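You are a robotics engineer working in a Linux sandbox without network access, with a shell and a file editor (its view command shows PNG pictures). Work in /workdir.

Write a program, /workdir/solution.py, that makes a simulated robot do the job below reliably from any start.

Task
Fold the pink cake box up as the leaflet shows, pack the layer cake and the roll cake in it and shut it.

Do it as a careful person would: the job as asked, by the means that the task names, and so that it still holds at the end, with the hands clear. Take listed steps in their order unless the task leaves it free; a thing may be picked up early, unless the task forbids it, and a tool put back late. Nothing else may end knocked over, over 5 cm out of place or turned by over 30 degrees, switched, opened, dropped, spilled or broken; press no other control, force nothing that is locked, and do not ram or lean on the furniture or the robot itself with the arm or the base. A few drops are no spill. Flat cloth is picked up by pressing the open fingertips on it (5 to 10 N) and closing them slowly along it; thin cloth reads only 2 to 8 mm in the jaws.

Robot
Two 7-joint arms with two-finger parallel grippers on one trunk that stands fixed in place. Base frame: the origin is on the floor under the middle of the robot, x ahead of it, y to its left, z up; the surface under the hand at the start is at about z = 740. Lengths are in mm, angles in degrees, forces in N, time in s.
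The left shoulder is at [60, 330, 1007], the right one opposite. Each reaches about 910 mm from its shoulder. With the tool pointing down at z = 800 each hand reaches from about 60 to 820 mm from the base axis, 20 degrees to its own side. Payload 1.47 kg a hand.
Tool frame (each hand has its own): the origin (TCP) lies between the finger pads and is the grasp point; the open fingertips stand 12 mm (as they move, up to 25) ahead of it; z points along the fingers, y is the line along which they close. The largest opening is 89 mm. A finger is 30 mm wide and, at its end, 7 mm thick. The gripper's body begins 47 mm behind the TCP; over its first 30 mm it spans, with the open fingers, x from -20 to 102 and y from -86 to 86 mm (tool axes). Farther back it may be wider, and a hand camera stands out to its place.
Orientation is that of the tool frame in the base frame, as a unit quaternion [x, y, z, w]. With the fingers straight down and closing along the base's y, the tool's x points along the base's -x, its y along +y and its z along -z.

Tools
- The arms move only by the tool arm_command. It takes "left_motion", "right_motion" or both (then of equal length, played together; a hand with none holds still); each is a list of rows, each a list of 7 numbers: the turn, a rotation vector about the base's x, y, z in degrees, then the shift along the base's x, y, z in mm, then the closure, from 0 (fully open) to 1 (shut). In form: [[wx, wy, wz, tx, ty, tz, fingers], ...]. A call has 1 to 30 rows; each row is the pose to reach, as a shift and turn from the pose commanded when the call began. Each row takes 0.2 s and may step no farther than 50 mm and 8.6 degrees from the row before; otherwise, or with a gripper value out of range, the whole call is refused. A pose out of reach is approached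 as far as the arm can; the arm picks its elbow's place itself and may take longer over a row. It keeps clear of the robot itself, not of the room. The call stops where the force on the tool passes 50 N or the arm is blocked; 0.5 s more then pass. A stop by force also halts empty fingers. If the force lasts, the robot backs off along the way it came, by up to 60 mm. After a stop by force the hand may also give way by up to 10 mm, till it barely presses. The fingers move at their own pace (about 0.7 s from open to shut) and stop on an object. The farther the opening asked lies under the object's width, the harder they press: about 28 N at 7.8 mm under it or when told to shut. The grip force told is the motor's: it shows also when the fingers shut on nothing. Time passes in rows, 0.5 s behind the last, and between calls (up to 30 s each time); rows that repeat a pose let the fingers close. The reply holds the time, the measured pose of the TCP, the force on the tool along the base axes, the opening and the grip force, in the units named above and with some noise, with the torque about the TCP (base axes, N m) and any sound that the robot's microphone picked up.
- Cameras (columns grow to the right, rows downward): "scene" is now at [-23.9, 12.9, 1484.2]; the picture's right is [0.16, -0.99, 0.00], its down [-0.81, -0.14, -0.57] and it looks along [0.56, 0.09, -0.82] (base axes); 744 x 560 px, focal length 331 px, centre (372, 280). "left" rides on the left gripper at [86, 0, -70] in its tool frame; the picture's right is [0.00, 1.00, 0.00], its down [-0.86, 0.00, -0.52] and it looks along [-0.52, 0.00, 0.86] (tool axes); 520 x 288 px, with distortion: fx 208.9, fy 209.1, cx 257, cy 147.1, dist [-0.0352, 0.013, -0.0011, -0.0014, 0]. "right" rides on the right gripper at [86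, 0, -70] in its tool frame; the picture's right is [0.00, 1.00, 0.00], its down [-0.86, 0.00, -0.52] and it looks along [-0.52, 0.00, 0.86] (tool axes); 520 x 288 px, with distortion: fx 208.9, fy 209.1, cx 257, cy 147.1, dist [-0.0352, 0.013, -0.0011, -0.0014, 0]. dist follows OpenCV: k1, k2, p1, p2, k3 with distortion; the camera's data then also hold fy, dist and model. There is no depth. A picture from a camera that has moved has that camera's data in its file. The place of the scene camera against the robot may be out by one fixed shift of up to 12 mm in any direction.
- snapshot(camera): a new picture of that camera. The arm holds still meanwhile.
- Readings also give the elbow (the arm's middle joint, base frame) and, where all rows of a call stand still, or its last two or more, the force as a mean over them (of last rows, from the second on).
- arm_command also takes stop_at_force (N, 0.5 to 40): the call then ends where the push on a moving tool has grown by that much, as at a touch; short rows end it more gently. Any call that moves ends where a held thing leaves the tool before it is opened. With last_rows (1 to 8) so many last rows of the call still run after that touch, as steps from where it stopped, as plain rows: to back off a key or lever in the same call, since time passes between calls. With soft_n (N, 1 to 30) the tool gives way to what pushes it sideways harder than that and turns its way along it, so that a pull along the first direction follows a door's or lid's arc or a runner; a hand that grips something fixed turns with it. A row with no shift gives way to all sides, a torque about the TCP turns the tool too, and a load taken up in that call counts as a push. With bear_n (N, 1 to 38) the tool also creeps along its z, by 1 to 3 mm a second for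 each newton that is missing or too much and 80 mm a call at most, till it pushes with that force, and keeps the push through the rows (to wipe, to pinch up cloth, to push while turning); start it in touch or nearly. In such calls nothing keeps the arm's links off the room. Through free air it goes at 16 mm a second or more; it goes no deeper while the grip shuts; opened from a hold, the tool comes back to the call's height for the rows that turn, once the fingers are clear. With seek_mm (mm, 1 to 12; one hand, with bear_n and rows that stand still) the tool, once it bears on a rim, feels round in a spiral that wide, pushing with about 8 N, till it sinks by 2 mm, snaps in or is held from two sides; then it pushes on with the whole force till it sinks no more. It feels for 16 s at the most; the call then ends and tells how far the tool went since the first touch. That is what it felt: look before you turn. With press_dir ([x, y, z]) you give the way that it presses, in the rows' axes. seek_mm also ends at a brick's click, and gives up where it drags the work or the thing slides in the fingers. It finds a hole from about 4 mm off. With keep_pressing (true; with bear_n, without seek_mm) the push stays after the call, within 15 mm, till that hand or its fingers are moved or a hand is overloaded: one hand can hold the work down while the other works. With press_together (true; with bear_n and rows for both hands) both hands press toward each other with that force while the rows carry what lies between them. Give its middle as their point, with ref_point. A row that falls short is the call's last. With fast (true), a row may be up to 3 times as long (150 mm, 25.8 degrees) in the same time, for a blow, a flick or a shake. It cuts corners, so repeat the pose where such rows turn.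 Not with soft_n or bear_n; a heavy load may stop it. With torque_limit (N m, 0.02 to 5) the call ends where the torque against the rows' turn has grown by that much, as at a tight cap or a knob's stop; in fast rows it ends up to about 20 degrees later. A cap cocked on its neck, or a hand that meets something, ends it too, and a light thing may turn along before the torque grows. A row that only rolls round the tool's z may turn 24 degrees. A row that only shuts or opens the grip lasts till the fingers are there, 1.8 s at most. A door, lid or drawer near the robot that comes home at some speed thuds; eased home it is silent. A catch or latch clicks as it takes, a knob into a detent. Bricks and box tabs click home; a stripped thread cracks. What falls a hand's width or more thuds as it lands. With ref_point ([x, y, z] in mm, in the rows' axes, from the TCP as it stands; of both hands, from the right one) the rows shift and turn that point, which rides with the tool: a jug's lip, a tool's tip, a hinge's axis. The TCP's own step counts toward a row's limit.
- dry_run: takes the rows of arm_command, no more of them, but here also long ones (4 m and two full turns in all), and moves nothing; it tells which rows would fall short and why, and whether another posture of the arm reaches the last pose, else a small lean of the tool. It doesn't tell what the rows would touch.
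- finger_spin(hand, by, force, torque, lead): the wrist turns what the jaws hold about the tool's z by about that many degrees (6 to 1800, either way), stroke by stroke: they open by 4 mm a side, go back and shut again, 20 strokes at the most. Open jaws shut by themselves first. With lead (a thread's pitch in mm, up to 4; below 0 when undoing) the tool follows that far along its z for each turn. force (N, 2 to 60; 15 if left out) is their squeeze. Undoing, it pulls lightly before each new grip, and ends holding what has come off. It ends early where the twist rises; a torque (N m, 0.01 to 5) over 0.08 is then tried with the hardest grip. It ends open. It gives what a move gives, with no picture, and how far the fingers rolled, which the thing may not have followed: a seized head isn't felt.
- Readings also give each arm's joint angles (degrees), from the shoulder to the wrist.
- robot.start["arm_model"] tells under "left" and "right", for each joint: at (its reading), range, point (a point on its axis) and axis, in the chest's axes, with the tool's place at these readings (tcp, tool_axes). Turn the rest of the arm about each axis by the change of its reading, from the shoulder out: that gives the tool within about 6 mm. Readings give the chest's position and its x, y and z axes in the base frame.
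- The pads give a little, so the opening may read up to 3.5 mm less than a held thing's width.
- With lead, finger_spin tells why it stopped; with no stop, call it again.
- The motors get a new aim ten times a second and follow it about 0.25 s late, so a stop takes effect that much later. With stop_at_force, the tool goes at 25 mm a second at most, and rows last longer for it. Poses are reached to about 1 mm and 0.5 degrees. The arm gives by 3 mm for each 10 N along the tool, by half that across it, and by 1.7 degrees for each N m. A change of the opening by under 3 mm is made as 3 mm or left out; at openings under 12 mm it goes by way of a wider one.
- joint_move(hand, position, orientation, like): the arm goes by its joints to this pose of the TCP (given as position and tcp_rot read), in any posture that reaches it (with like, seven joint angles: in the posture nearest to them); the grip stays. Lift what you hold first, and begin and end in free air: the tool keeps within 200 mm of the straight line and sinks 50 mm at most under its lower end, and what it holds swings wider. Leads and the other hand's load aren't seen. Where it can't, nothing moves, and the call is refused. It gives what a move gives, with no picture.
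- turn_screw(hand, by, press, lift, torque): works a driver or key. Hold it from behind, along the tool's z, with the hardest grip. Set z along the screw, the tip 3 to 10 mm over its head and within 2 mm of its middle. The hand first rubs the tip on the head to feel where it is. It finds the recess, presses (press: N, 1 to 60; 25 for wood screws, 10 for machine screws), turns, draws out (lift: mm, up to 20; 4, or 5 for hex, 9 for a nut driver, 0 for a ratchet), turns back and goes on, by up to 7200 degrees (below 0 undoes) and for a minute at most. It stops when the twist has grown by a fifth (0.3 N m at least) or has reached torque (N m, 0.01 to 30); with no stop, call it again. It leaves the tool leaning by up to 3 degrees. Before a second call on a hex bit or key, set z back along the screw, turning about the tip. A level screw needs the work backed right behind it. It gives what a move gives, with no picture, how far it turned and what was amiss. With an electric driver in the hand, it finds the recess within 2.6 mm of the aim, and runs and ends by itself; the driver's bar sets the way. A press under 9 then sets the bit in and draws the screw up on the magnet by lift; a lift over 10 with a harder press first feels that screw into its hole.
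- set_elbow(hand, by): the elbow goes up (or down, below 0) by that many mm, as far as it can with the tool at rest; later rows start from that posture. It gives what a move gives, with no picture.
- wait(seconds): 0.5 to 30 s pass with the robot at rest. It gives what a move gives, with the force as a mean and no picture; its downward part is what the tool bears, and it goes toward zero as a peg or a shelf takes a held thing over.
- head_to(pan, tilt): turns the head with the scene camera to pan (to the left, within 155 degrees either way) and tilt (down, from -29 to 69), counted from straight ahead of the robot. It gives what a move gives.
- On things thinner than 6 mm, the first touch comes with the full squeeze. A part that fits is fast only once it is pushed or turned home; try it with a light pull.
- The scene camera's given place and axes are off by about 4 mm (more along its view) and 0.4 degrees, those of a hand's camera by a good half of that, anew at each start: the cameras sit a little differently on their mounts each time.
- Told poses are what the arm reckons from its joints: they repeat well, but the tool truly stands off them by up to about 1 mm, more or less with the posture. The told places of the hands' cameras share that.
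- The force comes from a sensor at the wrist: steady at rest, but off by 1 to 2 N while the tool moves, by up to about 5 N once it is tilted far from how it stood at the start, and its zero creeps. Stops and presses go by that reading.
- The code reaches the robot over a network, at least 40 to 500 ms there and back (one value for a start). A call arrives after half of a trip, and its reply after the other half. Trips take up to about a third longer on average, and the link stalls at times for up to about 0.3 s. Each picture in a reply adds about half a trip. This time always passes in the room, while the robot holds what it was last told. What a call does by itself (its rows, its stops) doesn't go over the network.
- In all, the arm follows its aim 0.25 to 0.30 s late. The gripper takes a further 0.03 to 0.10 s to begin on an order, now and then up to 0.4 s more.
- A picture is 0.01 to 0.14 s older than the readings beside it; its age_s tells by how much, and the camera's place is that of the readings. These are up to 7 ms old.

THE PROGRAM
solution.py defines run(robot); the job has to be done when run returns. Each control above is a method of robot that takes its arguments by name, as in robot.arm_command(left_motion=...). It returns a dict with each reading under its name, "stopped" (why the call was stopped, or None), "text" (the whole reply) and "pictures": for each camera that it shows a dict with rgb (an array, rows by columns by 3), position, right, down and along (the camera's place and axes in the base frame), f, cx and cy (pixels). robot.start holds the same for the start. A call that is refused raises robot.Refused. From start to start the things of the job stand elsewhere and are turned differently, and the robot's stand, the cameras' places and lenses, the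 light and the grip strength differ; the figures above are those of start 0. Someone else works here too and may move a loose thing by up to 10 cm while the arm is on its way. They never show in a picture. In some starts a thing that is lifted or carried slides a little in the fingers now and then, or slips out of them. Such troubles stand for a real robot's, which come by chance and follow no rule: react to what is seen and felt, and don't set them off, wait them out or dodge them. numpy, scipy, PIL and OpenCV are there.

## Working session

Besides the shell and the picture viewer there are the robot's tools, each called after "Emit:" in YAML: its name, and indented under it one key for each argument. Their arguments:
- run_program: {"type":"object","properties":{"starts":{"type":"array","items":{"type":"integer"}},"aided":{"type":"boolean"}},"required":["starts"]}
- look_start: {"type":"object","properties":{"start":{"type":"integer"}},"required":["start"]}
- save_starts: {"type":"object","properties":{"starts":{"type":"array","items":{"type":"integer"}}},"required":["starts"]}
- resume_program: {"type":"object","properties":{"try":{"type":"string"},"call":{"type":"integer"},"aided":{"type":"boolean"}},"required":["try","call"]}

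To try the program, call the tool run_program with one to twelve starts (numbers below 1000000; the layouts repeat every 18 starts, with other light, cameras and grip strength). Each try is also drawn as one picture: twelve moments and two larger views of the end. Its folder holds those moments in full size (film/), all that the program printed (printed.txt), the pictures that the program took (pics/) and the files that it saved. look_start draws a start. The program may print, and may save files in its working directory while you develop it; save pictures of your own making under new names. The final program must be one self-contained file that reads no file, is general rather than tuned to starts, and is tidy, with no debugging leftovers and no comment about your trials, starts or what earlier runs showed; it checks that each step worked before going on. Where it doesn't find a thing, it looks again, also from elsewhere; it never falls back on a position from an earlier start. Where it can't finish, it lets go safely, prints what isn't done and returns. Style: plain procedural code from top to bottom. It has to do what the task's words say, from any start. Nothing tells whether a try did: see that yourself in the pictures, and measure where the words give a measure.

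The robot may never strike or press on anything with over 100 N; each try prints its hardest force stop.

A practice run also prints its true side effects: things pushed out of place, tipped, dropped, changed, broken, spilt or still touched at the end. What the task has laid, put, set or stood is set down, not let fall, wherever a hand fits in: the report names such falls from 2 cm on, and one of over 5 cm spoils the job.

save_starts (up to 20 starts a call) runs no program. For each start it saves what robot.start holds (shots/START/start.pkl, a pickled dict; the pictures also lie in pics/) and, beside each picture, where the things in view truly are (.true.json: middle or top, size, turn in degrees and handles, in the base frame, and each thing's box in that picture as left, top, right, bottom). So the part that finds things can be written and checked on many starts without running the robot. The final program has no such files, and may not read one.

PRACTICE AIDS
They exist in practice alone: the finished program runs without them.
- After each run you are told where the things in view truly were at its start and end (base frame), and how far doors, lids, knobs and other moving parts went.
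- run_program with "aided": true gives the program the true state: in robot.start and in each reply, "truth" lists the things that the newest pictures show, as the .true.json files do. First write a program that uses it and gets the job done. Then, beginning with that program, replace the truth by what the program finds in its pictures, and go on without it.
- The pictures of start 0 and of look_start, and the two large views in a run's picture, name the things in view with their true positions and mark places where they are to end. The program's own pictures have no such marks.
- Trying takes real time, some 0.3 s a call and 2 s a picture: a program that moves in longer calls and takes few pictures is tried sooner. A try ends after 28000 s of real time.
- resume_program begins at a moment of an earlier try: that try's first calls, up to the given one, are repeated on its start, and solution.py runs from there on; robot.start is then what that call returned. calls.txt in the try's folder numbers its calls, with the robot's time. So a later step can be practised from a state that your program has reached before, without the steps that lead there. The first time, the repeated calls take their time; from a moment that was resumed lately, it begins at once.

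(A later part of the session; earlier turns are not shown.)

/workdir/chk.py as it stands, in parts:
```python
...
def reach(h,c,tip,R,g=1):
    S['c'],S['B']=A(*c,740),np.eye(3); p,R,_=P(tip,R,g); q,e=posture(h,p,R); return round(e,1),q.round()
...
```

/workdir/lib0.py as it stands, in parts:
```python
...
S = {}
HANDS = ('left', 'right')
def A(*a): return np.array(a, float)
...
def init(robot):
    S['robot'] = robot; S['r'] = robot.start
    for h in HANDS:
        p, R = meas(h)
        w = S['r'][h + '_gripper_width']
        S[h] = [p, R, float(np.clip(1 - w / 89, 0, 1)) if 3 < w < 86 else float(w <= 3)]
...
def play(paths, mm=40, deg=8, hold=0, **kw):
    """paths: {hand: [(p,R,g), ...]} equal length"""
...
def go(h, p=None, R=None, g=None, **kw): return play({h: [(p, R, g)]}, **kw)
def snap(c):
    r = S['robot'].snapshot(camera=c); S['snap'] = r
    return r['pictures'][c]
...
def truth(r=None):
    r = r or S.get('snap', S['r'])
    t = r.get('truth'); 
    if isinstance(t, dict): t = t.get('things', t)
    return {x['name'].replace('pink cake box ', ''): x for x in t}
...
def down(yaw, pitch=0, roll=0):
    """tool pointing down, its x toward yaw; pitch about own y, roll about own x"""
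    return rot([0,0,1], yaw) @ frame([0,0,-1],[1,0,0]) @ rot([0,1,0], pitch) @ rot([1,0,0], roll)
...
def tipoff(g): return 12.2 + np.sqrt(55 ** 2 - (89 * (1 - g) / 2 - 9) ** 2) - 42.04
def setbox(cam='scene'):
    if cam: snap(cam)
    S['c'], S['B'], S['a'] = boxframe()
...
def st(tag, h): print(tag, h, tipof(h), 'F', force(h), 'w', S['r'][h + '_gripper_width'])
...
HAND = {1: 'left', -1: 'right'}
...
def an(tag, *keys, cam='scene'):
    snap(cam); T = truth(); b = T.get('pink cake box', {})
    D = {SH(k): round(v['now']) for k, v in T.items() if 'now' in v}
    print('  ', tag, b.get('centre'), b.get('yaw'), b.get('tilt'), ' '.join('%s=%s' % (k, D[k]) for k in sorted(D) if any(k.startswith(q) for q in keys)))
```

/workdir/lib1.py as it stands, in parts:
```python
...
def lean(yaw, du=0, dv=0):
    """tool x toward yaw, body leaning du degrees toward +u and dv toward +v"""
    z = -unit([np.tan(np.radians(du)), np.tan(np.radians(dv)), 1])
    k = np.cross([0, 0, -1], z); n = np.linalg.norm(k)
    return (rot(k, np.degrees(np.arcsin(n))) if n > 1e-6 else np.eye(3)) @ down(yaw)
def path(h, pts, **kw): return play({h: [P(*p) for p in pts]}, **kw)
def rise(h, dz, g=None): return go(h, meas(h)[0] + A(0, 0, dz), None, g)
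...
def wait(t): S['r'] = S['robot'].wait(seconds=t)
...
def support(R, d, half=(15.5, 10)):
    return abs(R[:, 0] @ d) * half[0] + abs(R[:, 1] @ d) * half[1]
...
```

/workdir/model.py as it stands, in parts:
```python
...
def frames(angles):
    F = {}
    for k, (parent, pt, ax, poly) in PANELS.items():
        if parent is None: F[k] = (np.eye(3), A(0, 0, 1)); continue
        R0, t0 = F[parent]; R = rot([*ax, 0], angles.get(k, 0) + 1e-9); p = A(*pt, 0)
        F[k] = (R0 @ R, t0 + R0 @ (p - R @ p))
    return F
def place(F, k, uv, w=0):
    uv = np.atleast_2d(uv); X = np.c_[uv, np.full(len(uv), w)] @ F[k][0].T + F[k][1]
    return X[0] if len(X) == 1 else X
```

View /workdir/start0/pics/000_scene.png

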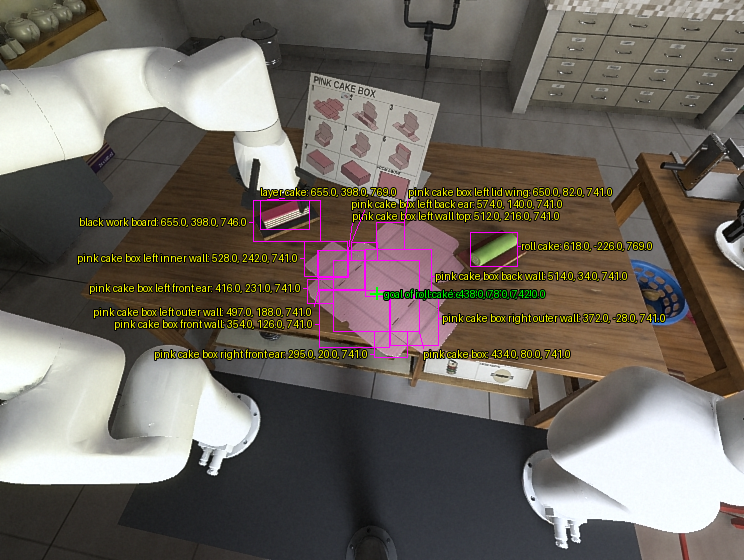

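View /workdir/runs/037_start1/film.png

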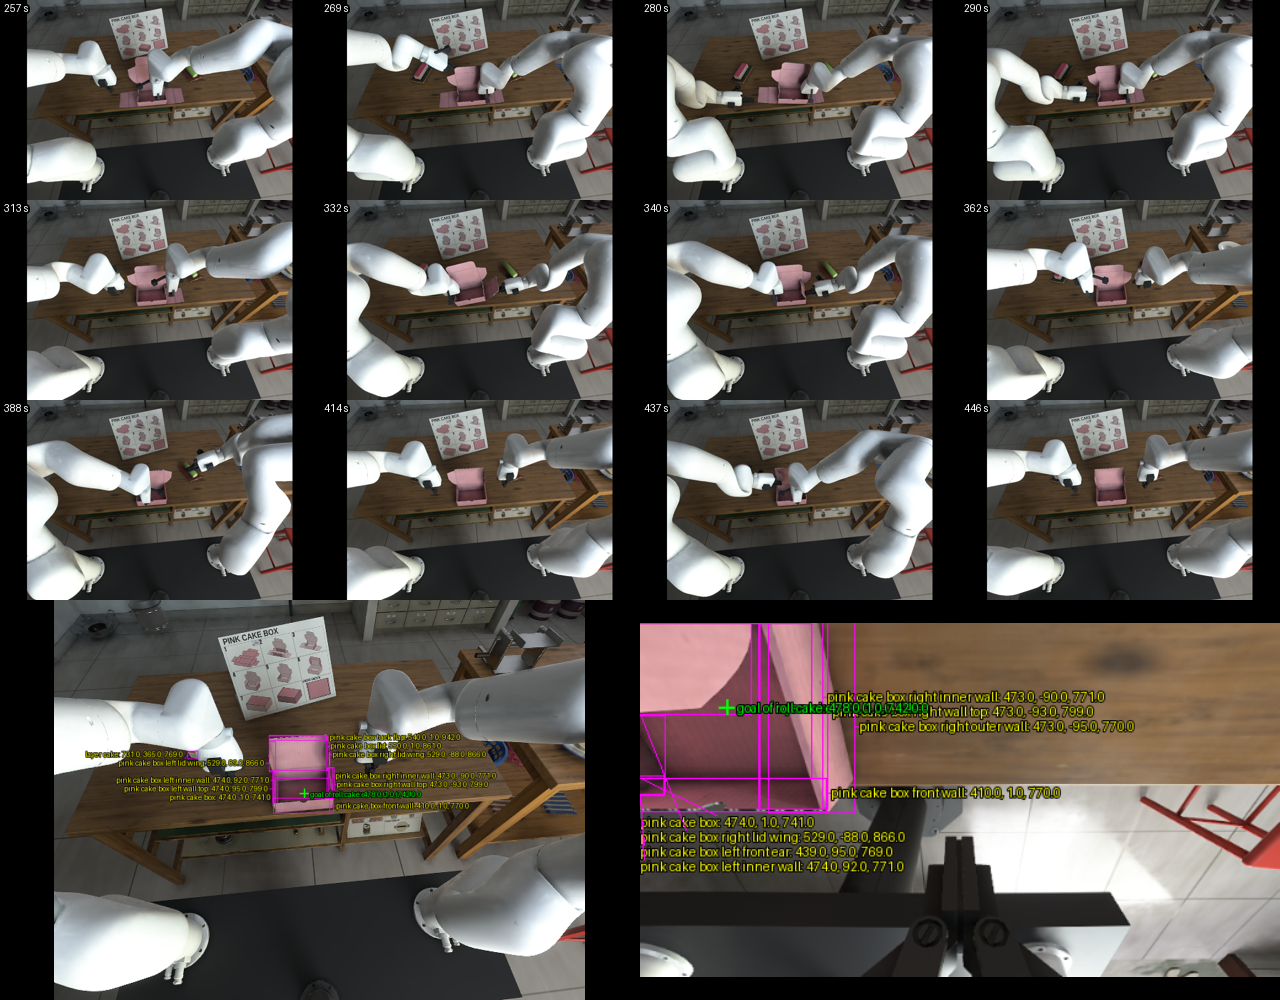

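```bash
cd /workdir && ls tmp pics; ls runs/037_start1/film; tail -30 runs/037_start1/printed.txt
```

```text
pics:

tmp:
a.png
all.png
c1.py
g.py
lay.py
m.png
m0.png
m1.png
m2.png
00_257s.png
01_269s.png
02_280s.png
03_290s.png
04_313s.png
05_332s.png
06_340s.png
07_362s.png
08_388s.png
09_414s.png
10_437s.png
11_446s.png
clamp left [ 4.4 93.1 24.6] F [ 0.5 -0.5  0.5] w 6.4
   tipped [473.0, 3.0, 760.0] -90.0 12 B_wall=91 F_wall=87 RB_ear=90 RF_ear=90 RI_wall=0 RO_wall=0 RW_top=1
   flap [473.0, 3.0, 762.0] -90.0 13 B_wall=91 F_wall=87 RB_ear=90 RF_ear=90 RI_wall=5 RO_wall=35 RW_top=5
raised right [-31.6 -98.9  41. ] F [0.4 0.7 0.7] w 0.0
   raised [473.0, 1.0, 741.0] -90.0 0 B_wall=91 F_wall=87 RB_ear=90 RF_ear=90 RI_wall=1 RO_wall=88 RW_top=1
crease right [-30.5 -86.2  73.3] F [ 0.  -5.3  0.7] w 0.0
   crease [473.0, 4.0, 742.0] -90.0 1 B_wall=91 F_wall=87 RB_ear=113 RF_ear=102 RI_wall=7 RO_wall=91 RW_top=16
opened right [-31.9 -92.7  73.5] F [0.4 1.2 0.2] w 56.8
   opened [473.0, 1.0, 741.0] -90.0 0 B_wall=91 F_wall=87 RB_ear=98 RF_ear=99 RI_wall=4 RO_wall=91 RW_top=6
over right [-31.7 -76.1  45.9] F [1.  0.2 1.5] w 41.6
   over [473.0, 0.0, 741.0] -90.0 0 B_wall=91 F_wall=87 RF_ear=96 RI_wall=27 RO_wall=89 RW_top=89
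near right [-31.5 -85.1  13.5] F [0.3 0.8 0.3] w 23.2
   near [473.0, 0.0, 741.0] -90.0 0 B_wall=91 F_wall=88 RF_ear=92 RI_wall=58 RO_wall=90 RW_top=103
shut right [-30.5 -92.5  14.4] F [ 0.5 -0.1  5.2] w 6.4
   shut [474.0, 1.0, 741.0] -90.0 0 B_wall=91 F_wall=88 RF_ear=90 RI_wall=106 RO_wall=90 RW_top=74
["right joints allow a turn about the tool's z of: [190.0, -260.0]"] ['stopped', 'text', 'time_s', "right joints allow a turn about the tool's z of", 'chest position', 'chest axes', 'head pan, tilt', 'truth', 'pictures']
   open [473.0, 0.0, 741.0] -90.0 0 B_wall=91 F_wall=88 RF_ear=90 RI_wall=99 RO_wall=90 RW_top=80
   end [473.0, 0.0, 741.0] -90.0 0 F_wall=88 RF_ear=90 RI_wall=98 RO_wall=90 RW_top=81
pinch left [-63.7  35.1  30.8] F [ 0.2 -0.3  0.2] w 1.9
tuck right [ 63.9 -65.6 209.7] F [0.4 1.9 0.3] w 1.9
tuck right [ 37.7 -65.3 179.1] F [0.1 3.2 3.9] w 1.9
   tuck [474.0, 0.0, 741.0] -90.0 0 B_wall=87 RL_wing=0 T_flap=98 lid=5
   tuck [473.0, 0.0, 741.0] -91.0 0 B_wall=87 RL_wing=0 T_flap=50 lid=1
wing right [ 47.  -58.7 101.7] F [0.  0.3 0.4] w 0.0
   wing [474.0, 1.0, 741.0] -90.0 0 B_wall=84 RL_wing=146 T_flap=49 lid=-4
   wing [473.0, 0.0, 741.0] -90.0 0 B_wall=84 RL_wing=87 T_flap=49 lid=-2
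pinch right [-62.6 -34.4  30.1] F [ 0.3  0.1 -0.1] w 1.9
wing left [ 47.   58.7 101.8] F [-0.8  0.4  0.7] w 0.0
   wing [474.0, 0.0, 741.0] -91.0 0 B_wall=84 LL_wing=146 T_flap=49 lid=-4
   wing [474.0, 1.0, 741.0] -90.0 0 B_wall=84 LL_wing=87 T_flap=49 lid=-2
```

```bash
cd /workdir && cat > e15.py <<'EOF'
def run(robot):
    init(robot); setbox(); T = truth()
    print({k: v for k, v in T.items() if 'now' not in v})
    go('right', A(560, -120, 1000), down(15, 25), 0); snap('right')
    go('right', A(560, -250, 1000), down(0, 0), 0)
    for name, h in (('roll cake', 'right'), ('layer cake', 'left')):
        c = A(*T[name]['centre']); yaw = (T[name]['yaw'] + 90) % 180 - 90
        R = down(yaw); g = lambda w: 1 - w / 89
        go(h, A(c[0], c[1], 900) - R[:, 0] * 30, R, g(70)); snap(h)
        go(h, A(c[0], c[1], 830), R, g(60), hold=1); snap(h)
        go(h, A(c[0], c[1], 766 + tipoff(g(42))), R, g(52), hold=1); snap(h)
        for w in (44, 43, 42, 41, 40, 39, 38):
            go(h, None, None, g(w), hold=4); r = S['r']
            print(name, w, r[h + '_gripper_width'], r[h + '_gripper_force'], r[h + '_force'])
            f = r[h + '_gripper_force']
            if f > 2:
                rise(h, 15); wait(1); r = S['r']; snap(h); print('   lifted', r[h + '_gripper_width'], r[h + '_gripper_force'], r[h + '_force'], truth()[name]); rise(h, -15)
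            go(h, None, None, g(52), hold=3)
            if f > 8: break
        rise(h, 100); snap(h); print(truth()[name])
EOF
cat lib0.py model.py lib1.py e15.py > solution.py
```

```text
(no output)
```

Emit:
resume_program:
  try: "runs/037_start1"
  call: 195
  aided: true

```text
start 1: the program ran to its end; ended at 513 s after 48 calls; force stops 0; side effects: none; picture: runs/038_start1/film.png
truly, at the start (base frame, mm): pink cake box middle [550.0, -13.0, 741.0], turned -92.0 degrees; layer cake middle [731.0, 365.0, 769.0], turned -19.0 degrees; pink cake box inside top [554.0, -13.0, 742.0], turned -92.0 degrees; roll cake middle [679.0, -310.0, 769.0], turned -159.0 degrees
truly, at the end (base frame, mm): pink cake box middle [474.0, 1.0, 741.0], turned -90.0 degrees; layer cake middle [732.0, 366.0, 769.0], turned -19.0 degrees; pink cake box inside top [478.0, 1.0, 742.0], turned -90.0 degrees; roll cake middle [679.0, -310.0, 769.0], turned -159.0 degrees; red work board middle [679.0, -310.0, 746.0], turned -159.0 degrees; black work board middle [731.0, 365.0, 746.0], turned -19.0 degrees; pink cake box right lid wing middle [529.0, -88.0, 866.0], turned to 86.8 degrees (shut 90.0, open 0.0); pink cake box right back ear middle [512.0, -93.0, 771.0], turned to 89.8 degrees (shut 90.0, open 0.0); pink cake box right wall top middle [473.0, -93.0, 799.0], turned to 82.2 degrees (shut 90.0, open 0.0); pink cake box right outer wall middle [473.0, -95.0, 770.0], turned to 89.6 degrees (shut 90.0, open 0.0); pink cake box right inner wall middle [473.0, -90.0, 771.0], turned to 97.1 degrees (shut 90.0, open 0.0); pink cake box lid middle [550.0, 1.0, 861.0], turned to -1.2 degrees (shut 90.0, open 0.0); pink cake box left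 lid wing middle [529.0, 89.0, 866.0], turned to 86.8 degrees (shut 90.0, open 0.0); pink cake box tuck flap middle [540.0, 1.0, 942.0], turned to 49.2 degrees (shut 90.0, open 0.0); pink cake box back wall middle [540.0, 1.0, 770.0], turned to 84.3 degrees (shut 90.0, open 0.0); pink cake box left back ear middle [512.0, 94.0, 771.0], turned to 89.9 degrees (shut 90.0, open 0.0)
truly, parts that move: pink cake box front wall turns from 90 (shut) to 0 (open) degrees: 87.1 at the start, 86.7 to 90 on the way, 89.8 at the end; pink cake box right front ear turns from 90 (shut) to 0 (open) degrees: 99.3 at the start, 89.6 to 102 on the way, 89.6 at the end; pink cake box left inner wall turns from 90 (shut) to 0 (open) degrees: 0.1 at the start, 0.1 to 105.4 on the way, 95.5 at the end; pink cake box right back ear turns from 90 (shut) to 0 (open) degrees: 98.3 at the start, 89.5 to 113.1 on the way, 89.8 at the end; pink cake box left front ear turns from 90 (shut) to 0 (open) degrees: 97 at the start, 89.6 to 97.4 on the way, 89.6 at the end; pink cake box left wall top turns from 90 (shut) to 0 (open) degrees: -0.1 at the start, -0.1 to 102.6 on the way, 83.7 at the end; pink cake box right outer wall turns from 90 (shut) to 0 (open) degrees: 0 at the start, 0 to 91 on the way, 89.6 at the end; pink cake box back wall turns from 90 (shut) to 0 (open) degrees: 64.9 at the start, 64.9 to 91.6 on the way, 84.3 at the end
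{'pink cake box': {'name': 'pink cake box', 'centre': [474.0, 1.0, 741.0], 'size': [191.0, 127.0, 2.0], 'yaw': -90.0, 'tilt': 0, 'foot_top_z': [740.0, 742.0]}, 'layer cake': {'name': 'layer cake', 'centre': [731.0, 365.0, 769.0], 'size': [140.0, 42.0, 34.0], 'yaw': -19.0, 'tilt': 0, 'foot_top_z': [752.0, 786.0]}, 'inside': {'name': 'pink cake box inside', 'top': [478.0, 1.0, 742.0], 'size': [152.0, 101.0], 'yaw': -90.0}, 'roll cake': {'name': 'roll cake', 'centre': [679.0, -310.0, 769.0], 'size': [140.0, 42.0, 35.0], 'yaw': -159.0, 'tilt': 0, 'foot_top_z': [752.0, 787.0]}}
roll cake 44 44.0 0.2 [0.1, 0.3, 0.1]
roll cake 43 42.9 0.2 [0.1, 0.2, 0.1]
roll cake 42 41.9 0.4 [0.0, 0.4, 0.1]
roll cake 41 41.3 0.1 [0.1, 0.2, 0.2]
roll cake 40 40.3 0.8 [0.0, 0.2, 0.4]
   stopped: stopped in row 5 (right hand): the held thing left the tool; the commanded pose is now the measured one
roll cake 39 39.2 1.1 [0.2, 0.1, -0.2]
roll cake 38 38.4 1.1 [0.1, 0.2, 0.5]
{'name': 'roll cake', 'centre': [679.0, -310.0, 769.0], 'size': [140.0, 42.0, 35.0], 'yaw': -159.0, 'tilt': 0, 'foot_top_z': [752.0, 787.0]}
layer cake 44 44.5 0.0 [0.2, -0.5, 0.2]
layer cake 43 43.2 0.6 [0.0, -1.1, 0.3]
layer cake 42 42.4 0.5 [0.4, -1.4, 0.3]
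layer cake 41 40.8 1.3 [0.3, -1.0, 0.5]
layer cake 40 40.0 0.6 [0.4, -0.2, 0.5]
layer cake 39 39.7 1.2 [0.5, -0.3, 0.5]
layer cake 38 38.4 2.0 [0.4, -0.5, 0.8]
{'name': 'layer cake', 'centre': [732.0, 366.0, 769.0], 'size': [140.0, 42.0, 34.0], 'yaw': -19.0, 'tilt': 0, 'foot_top_z': [752.0, 786.0]}
```

```bash
cd /workdir && ls runs/038_start1/pics | grep png && python3 - <<'EOF'
import cv2,glob,numpy as np
fs=sorted(glob.glob('runs/038_start1/pics/*_right.png')+glob.glob('runs/038_start1/pics/*_left.png'))
print(fs)
im=cv2.imread(fs[0]); cv2.imwrite('tmp/a.png',cv2.resize(im,None,fx=2.5,fy=2.5,interpolation=cv2.INTER_CUBIC))
ims=[cv2.imread(f) for f in fs[1:]]
while len(ims)%3: ims.append(np.zeros_like(ims[0]))
cv2.imwrite('tmp/m.png',np.vstack([np.hstack(ims[i:i+3]) for i in range(0,len(ims),3)]))
EOF
```

```text
235_scene.png
236_scene.png
238_right.png
241_right.png
243_right.png
245_right.png
262_right.png
264_left.png
266_left.png
268_left.png
285_left.png
['runs/038_start1/pics/238_right.png', 'runs/038_start1/pics/241_right.png', 'runs/038_start1/pics/243_right.png', 'runs/038_start1/pics/245_right.png', 'runs/038_start1/pics/262_right.png', 'runs/038_start1/pics/264_left.png', 'runs/038_start1/pics/266_left.png', 'runs/038_start1/pics/268_left.png', 'runs/038_start1/pics/285_left.png']
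```

View /workdir/tmp/a.png

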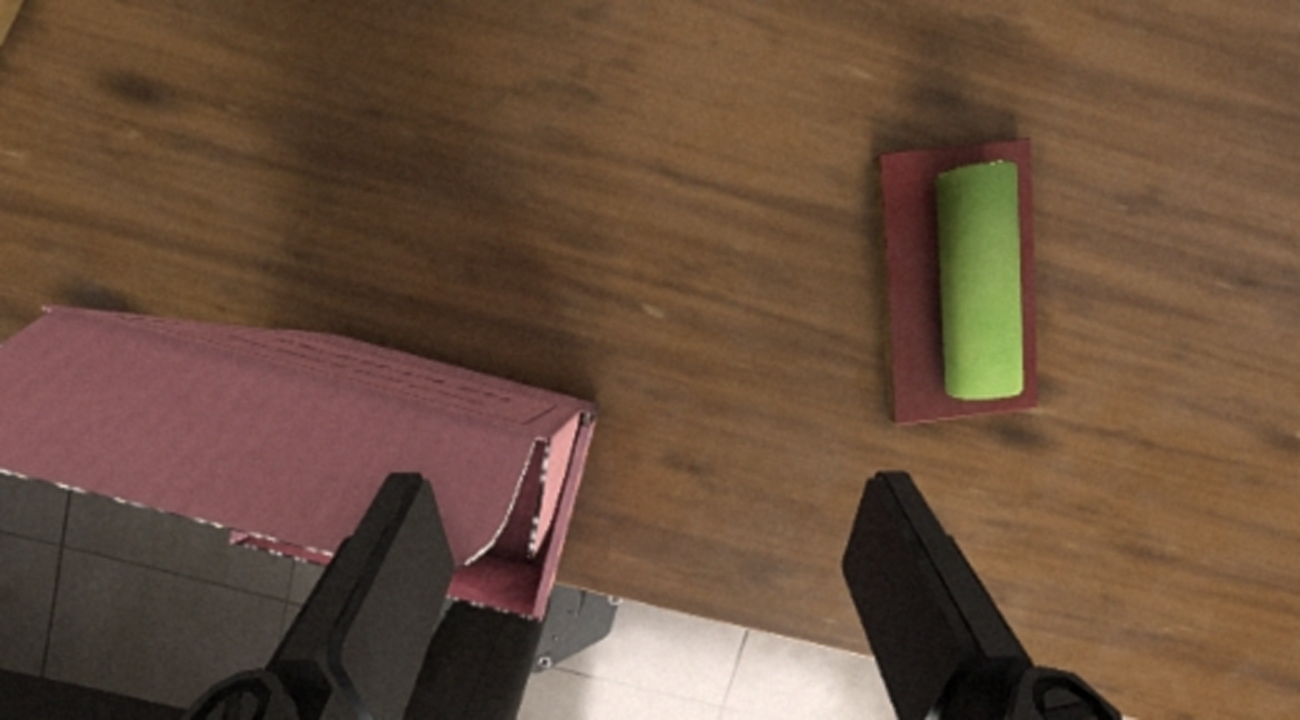

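View /workdir/tmp/m.png

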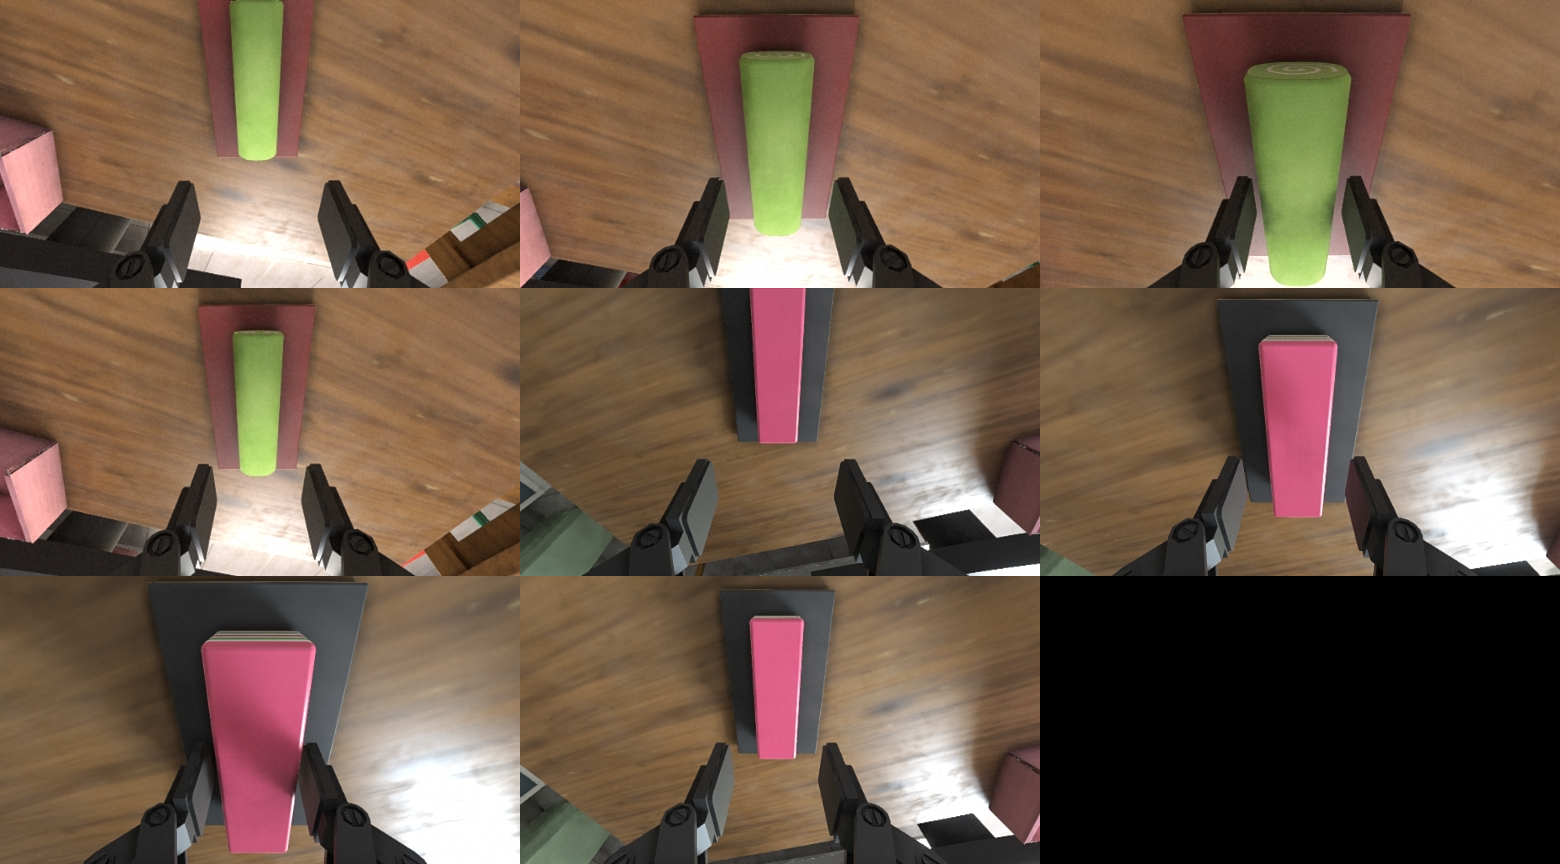

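```bash
cd /workdir && cat > e15.py <<'EOF'
def run(robot):
    init(robot); setbox(); T = truth()
    go('right', A(600, -130, 1040), down(25, 60), 0); snap('right')
    go('right', A(560, -250, 1000), down(0, 0), 0)
    for name, h in (('roll cake', 'right'), ('layer cake', 'left')):
        c = A(*T[name]['centre']); yaw = (T[name]['yaw'] + 90) % 180 - 90
        R = down(yaw); g = lambda w: 1 - w / 89
        go(h, A(c[0], c[1], 900) - R[:, 0] * 30, R, g(70))
        go(h, A(c[0], c[1], 830), R, g(60), hold=1)
        go(h, A(c[0], c[1], 768 + tipoff(g(36))), R, g(52), hold=1)
        for w in (39, 36, 33, 30, 27, 24):
            go(h, None, None, g(w), hold=4); r = S['r']
            print(name, w, r[h + '_gripper_width'], r[h + '_gripper_force'], r[h + '_force'])
            f = r[h + '_gripper_force']
            if f > 1.5:
                rise(h, 12); wait(3); r = S['r']; snap(h); print('   lifted', r[h + '_gripper_width'], r[h + '_gripper_force'], r[h + '_force'], truth()[name]['centre'], truth()[name]['tilt']); rise(h, -12)
            if f > 8: break
        go(h, None, None, g(52), hold=3)
        rise(h, 100); snap(h); print(truth()[name])
EOF
cat lib0.py model.py lib1.py e15.py > solution.py
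```

```text
(no output)
```

Emit:
resume_program:
  try: "runs/037_start1"
  call: 195
  aided: true

```text
start 1: the program crashed; ended at 452 s after 4 calls; force stops 0; side effects: none; picture: runs/039_start1/film.png
truly, at the start (base frame, mm): pink cake box middle [550.0, -13.0, 741.0], turned -92.0 degrees; layer cake middle [731.0, 365.0, 769.0], turned -19.0 degrees; pink cake box inside top [554.0, -13.0, 742.0], turned -92.0 degrees; roll cake middle [679.0, -310.0, 769.0], turned -159.0 degrees
truly, at the end (base frame, mm): pink cake box middle [474.0, 1.0, 741.0], turned -90.0 degrees; layer cake middle [731.0, 365.0, 769.0], turned -19.0 degrees; pink cake box inside top [478.0, 1.0, 742.0], turned -90.0 degrees; roll cake middle [679.0, -310.0, 769.0], turned -159.0 degrees; pink cake box left lid wing middle [529.0, 89.0, 866.0], turned to 86.8 degrees (shut 90.0, open 0.0); pink cake box left wall top middle [474.0, 95.0, 799.0], turned to 83.7 degrees (shut 90.0, open 0.0); pink cake box left outer wall middle [474.0, 97.0, 770.0], turned to 89.6 degrees (shut 90.0, open 0.0); pink cake box left inner wall middle [474.0, 92.0, 771.0], turned to 95.5 degrees (shut 90.0, open 0.0); pink cake box left back ear middle [512.0, 94.0, 771.0], turned to 89.9 degrees (shut 90.0, open 0.0); pink cake box right lid wing middle [529.0, -88.0, 866.0], turned to 86.8 degrees (shut 90.0, open 0.0); pink cake box tuck flap middle [540.0, 1.0, 942.0], turned to 49.2 degrees (shut 90.0, open 0.0); pink cake box lid middle [550.0, 1.0, 861.0], turned to -1.2 degrees (shut 90.0, open 0.0); pink cake box front wall middle [410.0, 1.0, 770.0], turned to 89.8 degrees (shut 90.0, open 0.0); pink cake box back wall middle [540.0, 1.0, 770.0],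 turned to 84.3 degrees (shut 90.0, open 0.0); pink cake box right wall top middle [473.0, -93.0, 799.0], turned to 82.2 degrees (shut 90.0, open 0.0); pink cake box right back ear middle [512.0, -93.0, 771.0], turned to 89.8 degrees (shut 90.0, open 0.0)
truly, parts that move: pink cake box left lid wing turns from 90 (shut) to 0 (open) degrees: 86.8 at the start, 86.8 to 86.8 on the way, 86.8 at the end; pink cake box right lid wing turns from 90 (shut) to 0 (open) degrees: 86.8 at the start, 86.8 to 86.8 on the way, 86.8 at the end; pink cake box left wall top turns from 90 (shut) to 0 (open) degrees: 83.7 at the start, 83.7 to 83.7 on the way, 83.7 at the end; pink cake box right wall top turns from 90 (shut) to 0 (open) degrees: 82.2 at the start, 82.2 to 82.2 on the way, 82.2 at the end; pink cake box left front ear turns from 90 (shut) to 0 (open) degrees: 89.6 at the start, 89.6 to 89.6 on the way, 89.6 at the end; pink cake box left outer wall turns from 90 (shut) to 0 (open) degrees: 89.6 at the start, 89.6 to 89.6 on the way, 89.6 at the end; pink cake box right front ear turns from 90 (shut) to 0 (open) degrees: 89.6 at the start, 89.6 to 89.6 on the way, 89.6 at the end; pink cake box right outer wall turns from 90 (shut) to 0 (open) degrees: 89.6 at the start, 89.6 to 89.6 on the way, 89.6 at the end
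Traceback (most recent call last):
  File "solution.py", line 373, in run
    c = A(*T[name]['centre']); yaw = (T[name]['yaw'] + 90) % 180 - 90
           ~^^^^^^
KeyError: 'roll cake'
```

```bash
cd /workdir && sed -i "s|    init(robot); setbox(); T = truth()|    init(robot); setbox(); T = {'roll cake': dict(centre=(679, -310, 769), yaw=-159), 'layer cake': dict(centre=(731, 365, 769), yaw=-19)}|" e15.py && cat lib0.py model.py lib1.py e15.py > solution.py
```

```text
(no output)
```

Emit:
resume_program:
  try: "runs/037_start1"
  call: 195
  aided: true

```text
start 1: the program ran to its end; ended at 538 s after 62 calls; force stops 0; side effects: layer cake broken; roll cake broken; picture: runs/040_start1/film.png
truly, at the start (base frame, mm): pink cake box middle [550.0, -13.0, 741.0], turned -92.0 degrees; layer cake middle [731.0, 365.0, 769.0], turned -19.0 degrees; pink cake box inside top [554.0, -13.0, 742.0], turned -92.0 degrees; roll cake middle [679.0, -310.0, 769.0], turned -159.0 degrees
truly, at the end (base frame, mm): pink cake box middle [474.0, 1.0, 741.0], turned -90.0 degrees; layer cake middle [734.0, 366.0, 769.0], turned -19.0 degrees; pink cake box inside top [478.0, 1.0, 742.0], turned -90.0 degrees; roll cake middle [682.0, -312.0, 769.0], turned -159.0 degrees; red work board middle [679.0, -310.0, 746.0], turned -159.0 degrees; black work board middle [731.0, 365.0, 746.0], turned -19.0 degrees; pink cake box right lid wing middle [529.0, -88.0, 866.0], turned to 86.8 degrees (shut 90.0, open 0.0); pink cake box right back ear middle [512.0, -93.0, 771.0], turned to 89.8 degrees (shut 90.0, open 0.0); pink cake box right wall top middle [473.0, -93.0, 799.0], turned to 82.2 degrees (shut 90.0, open 0.0); pink cake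 box right outer wall middle [473.0, -95.0, 770.0], turned to 89.6 degrees (shut 90.0, open 0.0); pink cake box right inner wall middle [473.0, -90.0, 771.0], turned to 97.1 degrees (shut 90.0, open 0.0); pink cake box lid middle [550.0, 1.0, 861.0], turned to -1.2 degrees (shut 90.0, open 0.0); pink cake box left lid wing middle [529.0, 89.0, 866.0], turned to 86.8 degrees (shut 90.0, open 0.0); pink cake box tuck flap middle [540.0, 1.0, 942.0], turned to 49.2 degrees (shut 90.0, open 0.0); pink cake box back wall middle [540.0, 1.0, 770.0], turned to 84.3 degrees (shut 90.0, open 0.0); pink cake box left back ear middle [512.0, 94.0, 771.0], turned to 89.9 degrees (shut 90.0, open 0.0)
truly, parts that move: pink cake box left lid wing turns from 90 (shut) to 0 (open) degrees: 86.8 at the start, 86.8 to 86.8 on the way, 86.8 at the end; pink cake box right lid wing turns from 90 (shut) to 0 (open) degrees: 86.8 at the start, 86.8 to 86.8 on the way, 86.8 at the end; pink cake box left wall top turns from 90 (shut) to 0 (open) degrees: 83.7 at the start, 83.7 to 83.7 on the way, 83.7 at the end; pink cake box right wall top turns from 90 (shut) to 0 (open) degrees: 82.2 at the start, 82.2 to 82.2 on the way, 82.2 at the end; pink cake box left front ear turns from 90 (shut) to 0 (open) degrees: 89.6 at the start, 89.6 to 89.6 on the way, 89.6 at the end; pink cake box left outer wall turns from 90 (shut) to 0 (open) degrees: 89.6 at the start, 89.6 to 89.6 on the way, 89.6 at the end; pink cake box right front ear turns from 90 (shut) to 0 (open) degrees: 89.6 at the start, 89.6 to 89.6 on the way, 89.6 at the end; pink cake box right outer wall turns from 90 (shut) to 0 (open) degrees: 89.6 at the start, 89.6 to 89.6 on the way, 89.6 at the end
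roll cake 39 39.2 1.0 [0.2, 0.2, 0.4]
roll cake 36 37.1 2.3 [0.1, 0.2, 0.6]
   lifted 37.1 1.8 [0.2, 0.3, -0.8] [679.0, -311.0, 781.0] 0
roll cake 33 35.2 4.8 [0.1, 0.0, -0.6]
   lifted 35.2 5.1 [0.1, 0.0, -0.8] [680.0, -311.0, 782.0] 0
roll cake 30 32.8 7.4 [0.3, 0.2, -0.2]
   lifted 32.8 7.6 [0.2, 0.1, -0.8] [681.0, -312.0, 782.0] 0
roll cake 27 30.1 8.6 [0.2, 0.2, -0.6]
   lifted 30.1 8.6 [0.2, 0.1, -0.7] [682.0, -312.0, 781.0] 0
{'name': 'roll cake', 'centre': [682.0, -312.0, 769.0], 'size': [140.0, 42.0, 35.0], 'yaw': -159.0, 'tilt': 0, 'foot_top_z': [752.0, 787.0]}
layer cake 39 40.0 2.0 [1.0, -1.8, 1.5]
   stopped: stopped in row 1 (left hand): the held thing left the tool; the commanded pose is now the measured one
   lifted 37.6 2.6 [0.2, -0.5, -1.8] [732.0, 366.0, 774.0] 0
layer cake 36 36.5 3.7 [0.7, -0.6, 3.4]
   lifted 36.5 2.8 [0.2, -0.5, -2.0] [733.0, 366.0, 781.0] 0
layer cake 33 35.2 4.5 [0.3, -0.5, -1.5]
   lifted 35.2 5.4 [0.2, -0.5, -2.1] [734.0, 366.0, 781.0] 0
layer cake 30 32.3 6.4 [0.4, -0.5, -1.0]
   lifted 32.3 6.7 [0.1, -0.7, -2.1] [734.0, 366.0, 781.0] 0
layer cake 27 29.6 8.4 [-0.2, -0.5, -1.4]
   lifted 29.6 8.4 [0.2, -0.6, -2.3] [735.0, 366.0, 781.0] 0
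{'name': 'layer cake', 'centre': [734.0, 366.0, 769.0], 'size': [140.0, 42.0, 34.0], 'yaw': -19.0, 'tilt': 0, 'foot_top_z': [752.0, 786.0]}
```

```bash
cd /workdir && python3 - <<'EOF'
import cv2,glob,numpy as np
fs=sorted(glob.glob('runs/040_start1/pics/*_right.png'))
im=cv2.imread(fs[0]); cv2.imwrite('tmp/a.png',cv2.resize(im,None,fx=2.8,fy=2.8,interpolation=cv2.INTER_CUBIC))
print(fs)
EOF
```

```text
['runs/040_start1/pics/239_right.png', 'runs/040_start1/pics/248_right.png', 'runs/040_start1/pics/254_right.png', 'runs/040_start1/pics/259_right.png', 'runs/040_start1/pics/264_right.png', 'runs/040_start1/pics/268_right.png']
```

View /workdir/tmp/a.png

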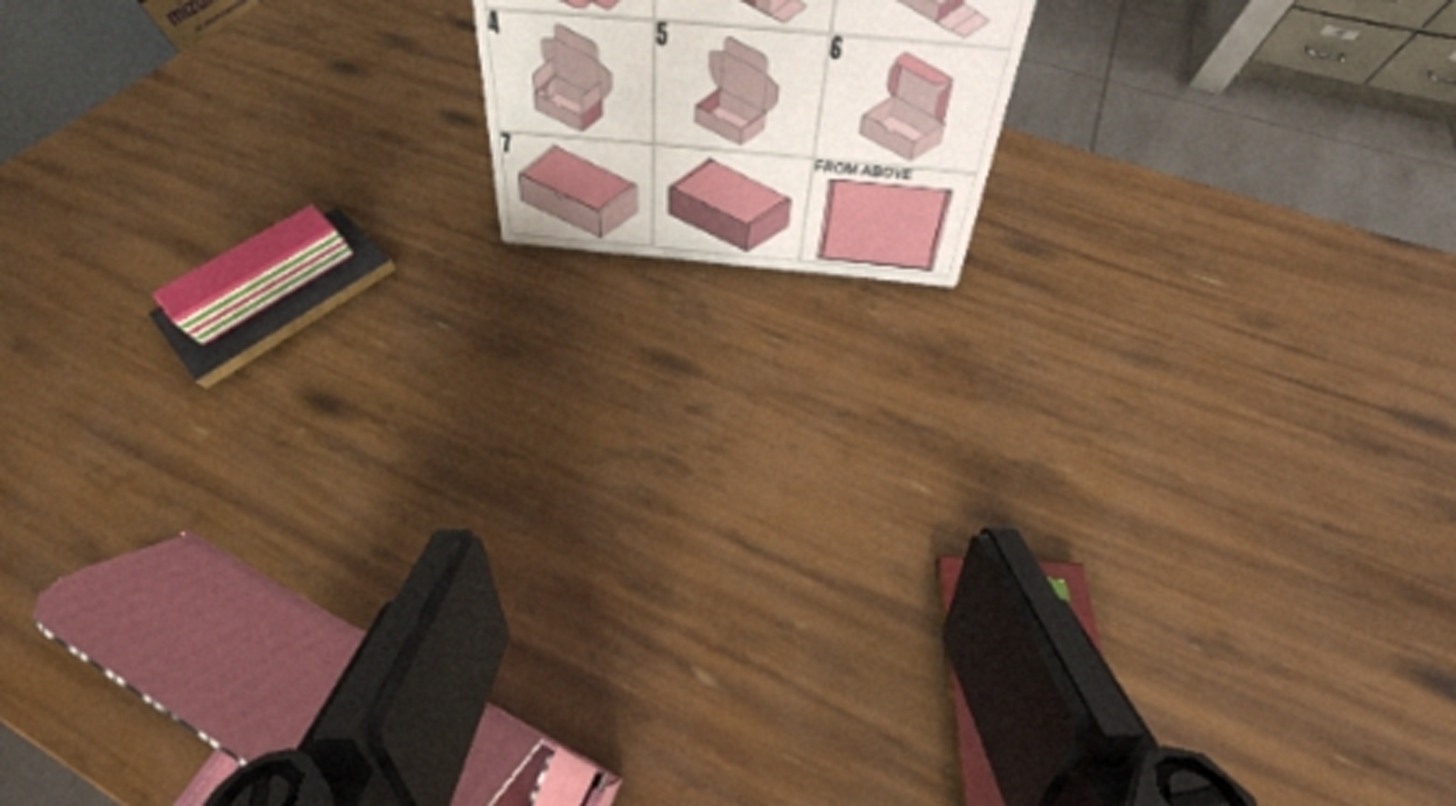

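```bash
cd /workdir
cat > lib2.py <<'EOF'
def jaw(w): return 1 - w / 89
def pack(s, c, yaw, u, top):
    h = HAND[s]; yaw = s * ((s * yaw + 135) % 180 - 135); R = down(yaw)
    at = lambda z, w: (A(c[0], c[1], z + tipoff(jaw(w))), R, jaw(w))
    play({h: [at(860, 60), at(top - 15, 60)]}, hold=1)
    play({h: [at(top - 15, 44), at(top - 15, 34.5)]}, hold=4); r = S['r']; print('grip', r[h + '_gripper_width'], r[h + '_gripper_force'])
    play({h: [at(top - 15 + 65, 34.5)]}, mm=25)
    k = top - 752 + 2 - 15
    pose = lambda u, v, up, w=34.5: (A(u, v, k + up), down(-s * 90), jaw(w))
    path(h, [pose(-50, s * 150, 75), pose(-40, 0, 75), pose(u - 6, 0, 66)], mm=30, hold=1); st('over', h); snap(h)
    path(h, [pose(u - 3, 0, 45), pose(u, 0, 15), pose(u, 0, 0.5)], mm=15, hold=2); st('down', h); snap(h); print(S['r'][h + '_gripper_force'])
    path(h, [pose(u, 0, 0.5, 45)], hold=3)
    path(h, [pose(u, 0, 25, 45)], mm=15); snap(h); T = truth(); print({k: (S['B'].T @ (A(*v['centre']) - S['c']), v['yaw'], v['tilt']) for k, v in T.items() if k in ('layer cake', 'roll cake')})
def push_back(s, u0, u1):
    h = HAND[s]
    path(h, [((u0 - 36, 0, 55), down(-s * 90), 1)], hold=3)
    path(h, [((u0 - 36, 0, 25), down(-s * 90), 1), ((u0 - 28, 0, 25), down(-s * 90), 1), ((u1 - 28, 0, 22), lean(-s * 90, -12), 1)], mm=10, hold=2); st('pushed', h)
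    path(h, [((u1 - 36, 0, 25), lean(-s * 90, -12), 1), ((-25, 0, 75), down(-s * 90), 1)]); snap(h)
    T = truth(); print({k: (S['B'].T @ (A(*v['centre']) - S['c']), v['yaw'], v['tilt']) for k, v in T.items() if k in ('layer cake', 'roll cake')})
def lid_pose(phi, r, back=90):
    F = frames({'back': back, 'lid': phi}); n = F['lid'][0][:, 2]; R = down(0)
    return (place(F, 'lid', A(121.5 + r, 0)) - n + 15.5 * R[:, 0] * (phi < 80), R, 1)
def nose(s, Q):
    """closed fingers from the front; Q = lower edge of the tip"""
    R = down(0, 55)
    return (A(*Q) + 15.5 * R[:, 0], R, 1)
def nose_tuck(s, phi, t, r):
    F = frames({'back': 90, 'lid': phi, 'tuck': t}); n = F['tuck'][0][:, 2]; R = down(0, 55)
    return (place(F, 'tuck', A(245.7 + r, 0)) - n * (1 + support(R, n, (15.5, 7))), R, 1)
EOF
cat > e16.py <<'EOF'
def run(robot):
    init(robot); setbox()
    pack(1, (731, 365), -19, -6, 786); push_back(1, -6, 33)
    path('left', [((-50, 0, 100), down(-90), 1), ((-50, 200, 140), down(0), 1)])
    pack(-1, (679, -310), -159, -21, 787)
    path('right', [((-21, 0, 70), down(90), jaw(45)), ((-50, 0, 100), down(90), 1), ((-50, -200, 140), down(0), 1)]); an('packed', 'T', 'lid', 'B', 'LL', 'RL')
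EOF
cat lib0.py model.py lib1.py lib2.py e16.py > solution.py
python3 - <<'EOF'
exec(open('/workdir/chk.py').read()); exec(open('/workdir/lib2.py').read())
print(down(0,55))
for x in (380,420,474):
  for h in HANDS:
    print(x,h,reach(h,(x,0),*nose(1,(-70,0,40))[:2]), reach(h,(x,0),*nose_tuck(1,60,45,40)[:2]), reach(h,(x,0),*lid_pose(0,105)[:2]))
EOF
```

```text
[[ 0.6  0.   0.8]
 [ 0.  -1.   0. ]
 [ 0.8  0.  -0.6]]
380 left (np.float64(0.0), array([ 81.,  36.,  10., 135.,  94., -61., -10.])) (np.float64(0.0), array([ 79.,  -5.,   1., 151., -75.,  57., 138.])) (np.float64(0.0), array([ 40.,  11.,  -1., 110.,   0.,  59.,  39.]))
380 right (np.float64(0.0), array([ 81.,  36.,  10., 135.,  94., -61., -10.])) (np.float64(0.0), array([ 79.,  -5.,   1., 151., -75.,  57., 138.])) (np.float64(0.0), array([ 40.,  11.,  -1., 110.,   0.,  59.,  39.]))
420 left (np.float64(0.0), array([ 76.,  36.,   8., 135.,  89., -59., -11.])) (np.float64(0.0), array([ 72.,  -3.,   1., 149., -81.,  52., 137.])) (np.float64(0.0), array([ 38.,  17.,  -1., 102.,   0.,  61.,  37.]))
420 right (np.float64(0.0), array([ 76.,  36.,   8., 135.,  89., -59., -11.])) (np.float64(0.0), array([ 72.,  -3.,   1., 149., -81.,  52., 137.])) (np.float64(0.0), array([ 38.,  17.,  -1., 102.,   0.,  61.,  37.]))
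474 left (np.float64(0.0), array([ 70.,  37.,   6., 132.,  82., -56., -14.])) (np.float64(0.0), array([ 64.,  -0.,   0., 146., -88.,  47., 136.])) (np.float64(0.0), array([34., 26., -1., 89.,  0., 65., 33.]))
474 right (np.float64(0.0), array([ 70.,  37.,   6., 132.,  82., -56., -14.])) (np.float64(0.0), array([ 64.,  -0.,   0., 146., -88.,  47., 136.])) (np.float64(0.0), array([34., 26., -1., 89.,  0., 65., 33.]))
```

Emit:
resume_program:
  try: "runs/037_start1"
  call: 195
  aided: true

```text
start 1: the program ran to its end; ended at 492 s after 28 calls; force stops 0; side effects: none; picture: runs/041_start1/film.png
truly, at the start (base frame, mm): pink cake box middle [550.0, -13.0, 741.0], turned -92.0 degrees; layer cake middle [731.0, 365.0, 769.0], turned -19.0 degrees; pink cake box inside top [554.0, -13.0, 742.0], turned -92.0 degrees; roll cake middle [679.0, -310.0, 769.0], turned -159.0 degrees
truly, at the end (base frame, mm): pink cake box middle [474.0, 1.0, 741.0], turned -90.0 degrees; layer cake middle [512.0, 1.0, 759.0], turned -91.0 degrees; pink cake box inside top [478.0, 1.0, 742.0], turned -90.0 degrees; roll cake middle [453.0, 1.0, 759.0], turned -90.0 degrees; pink cake box right wall top middle [473.0, -93.0, 799.0], turned to 82.2 degrees (shut 90.0, open 0.0); pink cake box right lid wing middle [529.0, -88.0, 866.0], turned to 86.8 degrees (shut 90.0, open 0.0); pink cake box left wall top middle [474.0, 95.0, 799.0], turned to 83.7 degrees (shut 90.0, open 0.0); pink cake box left lid wing middle [529.0, 89.0, 866.0], turned to 86.8 degrees (shut 90.0, open 0.0); pink cake box left front ear middle [439.0, 95.0, 769.0], turned to 89.6 degrees (shut 90.0, open 0.0); pink cake box right outer wall middle [473.0, -95.0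, 770.0], turned to 89.6 degrees (shut 90.0, open 0.0); pink cake box right inner wall middle [473.0, -90.0, 771.0], turned to 97.1 degrees (shut 90.0, open 0.0); pink cake box left inner wall middle [474.0, 92.0, 771.0], turned to 95.5 degrees (shut 90.0, open 0.0); pink cake box left back ear middle [512.0, 94.0, 771.0], turned to 89.9 degrees (shut 90.0, open 0.0); pink cake box tuck flap middle [540.0, 1.0, 942.0], turned to 49.2 degrees (shut 90.0, open 0.0); pink cake box lid middle [550.0, 1.0, 861.0], turned to -1.2 degrees (shut 90.0, open 0.0); pink cake box front wall middle [410.0, 1.0, 770.0], turned to 89.8 degrees (shut 90.0, open 0.0)
truly, parts that move: pink cake box left lid wing turns from 90 (shut) to 0 (open) degrees: 86.8 at the start, 86.8 to 86.8 on the way, 86.8 at the end; pink cake box right lid wing turns from 90 (shut) to 0 (open) degrees: 86.8 at the start, 86.8 to 86.8 on the way, 86.8 at the end; pink cake box left wall top turns from 90 (shut) to 0 (open) degrees: 83.7 at the start, 83.7 to 83.7 on the way, 83.7 at the end; pink cake box right wall top turns from 90 (shut) to 0 (open) degrees: 82.2 at the start, 82.2 to 82.2 on the way, 82.2 at the end; pink cake box left front ear turns from 90 (shut) to 0 (open) degrees: 89.6 at the start, 89.6 to 89.6 on the way, 89.6 at the end; pink cake box left outer wall turns from 90 (shut) to 0 (open) degrees: 89.6 at the start, 89.6 to 89.6 on the way, 89.6 at the end; pink cake box right front ear turns from 90 (shut) to 0 (open) degrees: 89.6 at the start, 89.6 to 89.6 on the way, 89.6 at the end; pink cake box right outer wall turns from 90 (shut) to 0 (open) degrees: 89.6 at the start, 89.6 to 89.6 on the way, 89.6 at the end
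grip 36.0 3.0
over left [-11.4   0.1  86.6] F [ 0.2 -0.5 -2. ] w 36.0
down left [-5.6 -0.3 21.8] F [ 0.2 -0.5 -2. ] w 36.0
3.2
{'layer cake': (array([-5.,  0., 19.]), -90.0, 0)}
pushed left [ 5.1  0.1 22.2] F [ 0.2 -0.4  0.3] w 0.0
{'layer cake': (array([38.,  0., 19.]), -91.0, 0)}
grip 35.5 3.7
over right [-26.5  -0.1  88. ] F [ 0.   0.  -0.7] w 35.5
down right [-20.5  -0.1  22.6] F [ 0.2  0.1 -0.5] w 35.5
4.0
{'layer cake': (array([38.,  0., 19.]), -91.0, 0), 'roll cake': (array([-21.,   0.,  19.]), -90.0, 0)}
   packed [474.0, 1.0, 741.0] -90.0 0 LL_wing=87 RL_wing=87 T_flap=49 lid=-1
```

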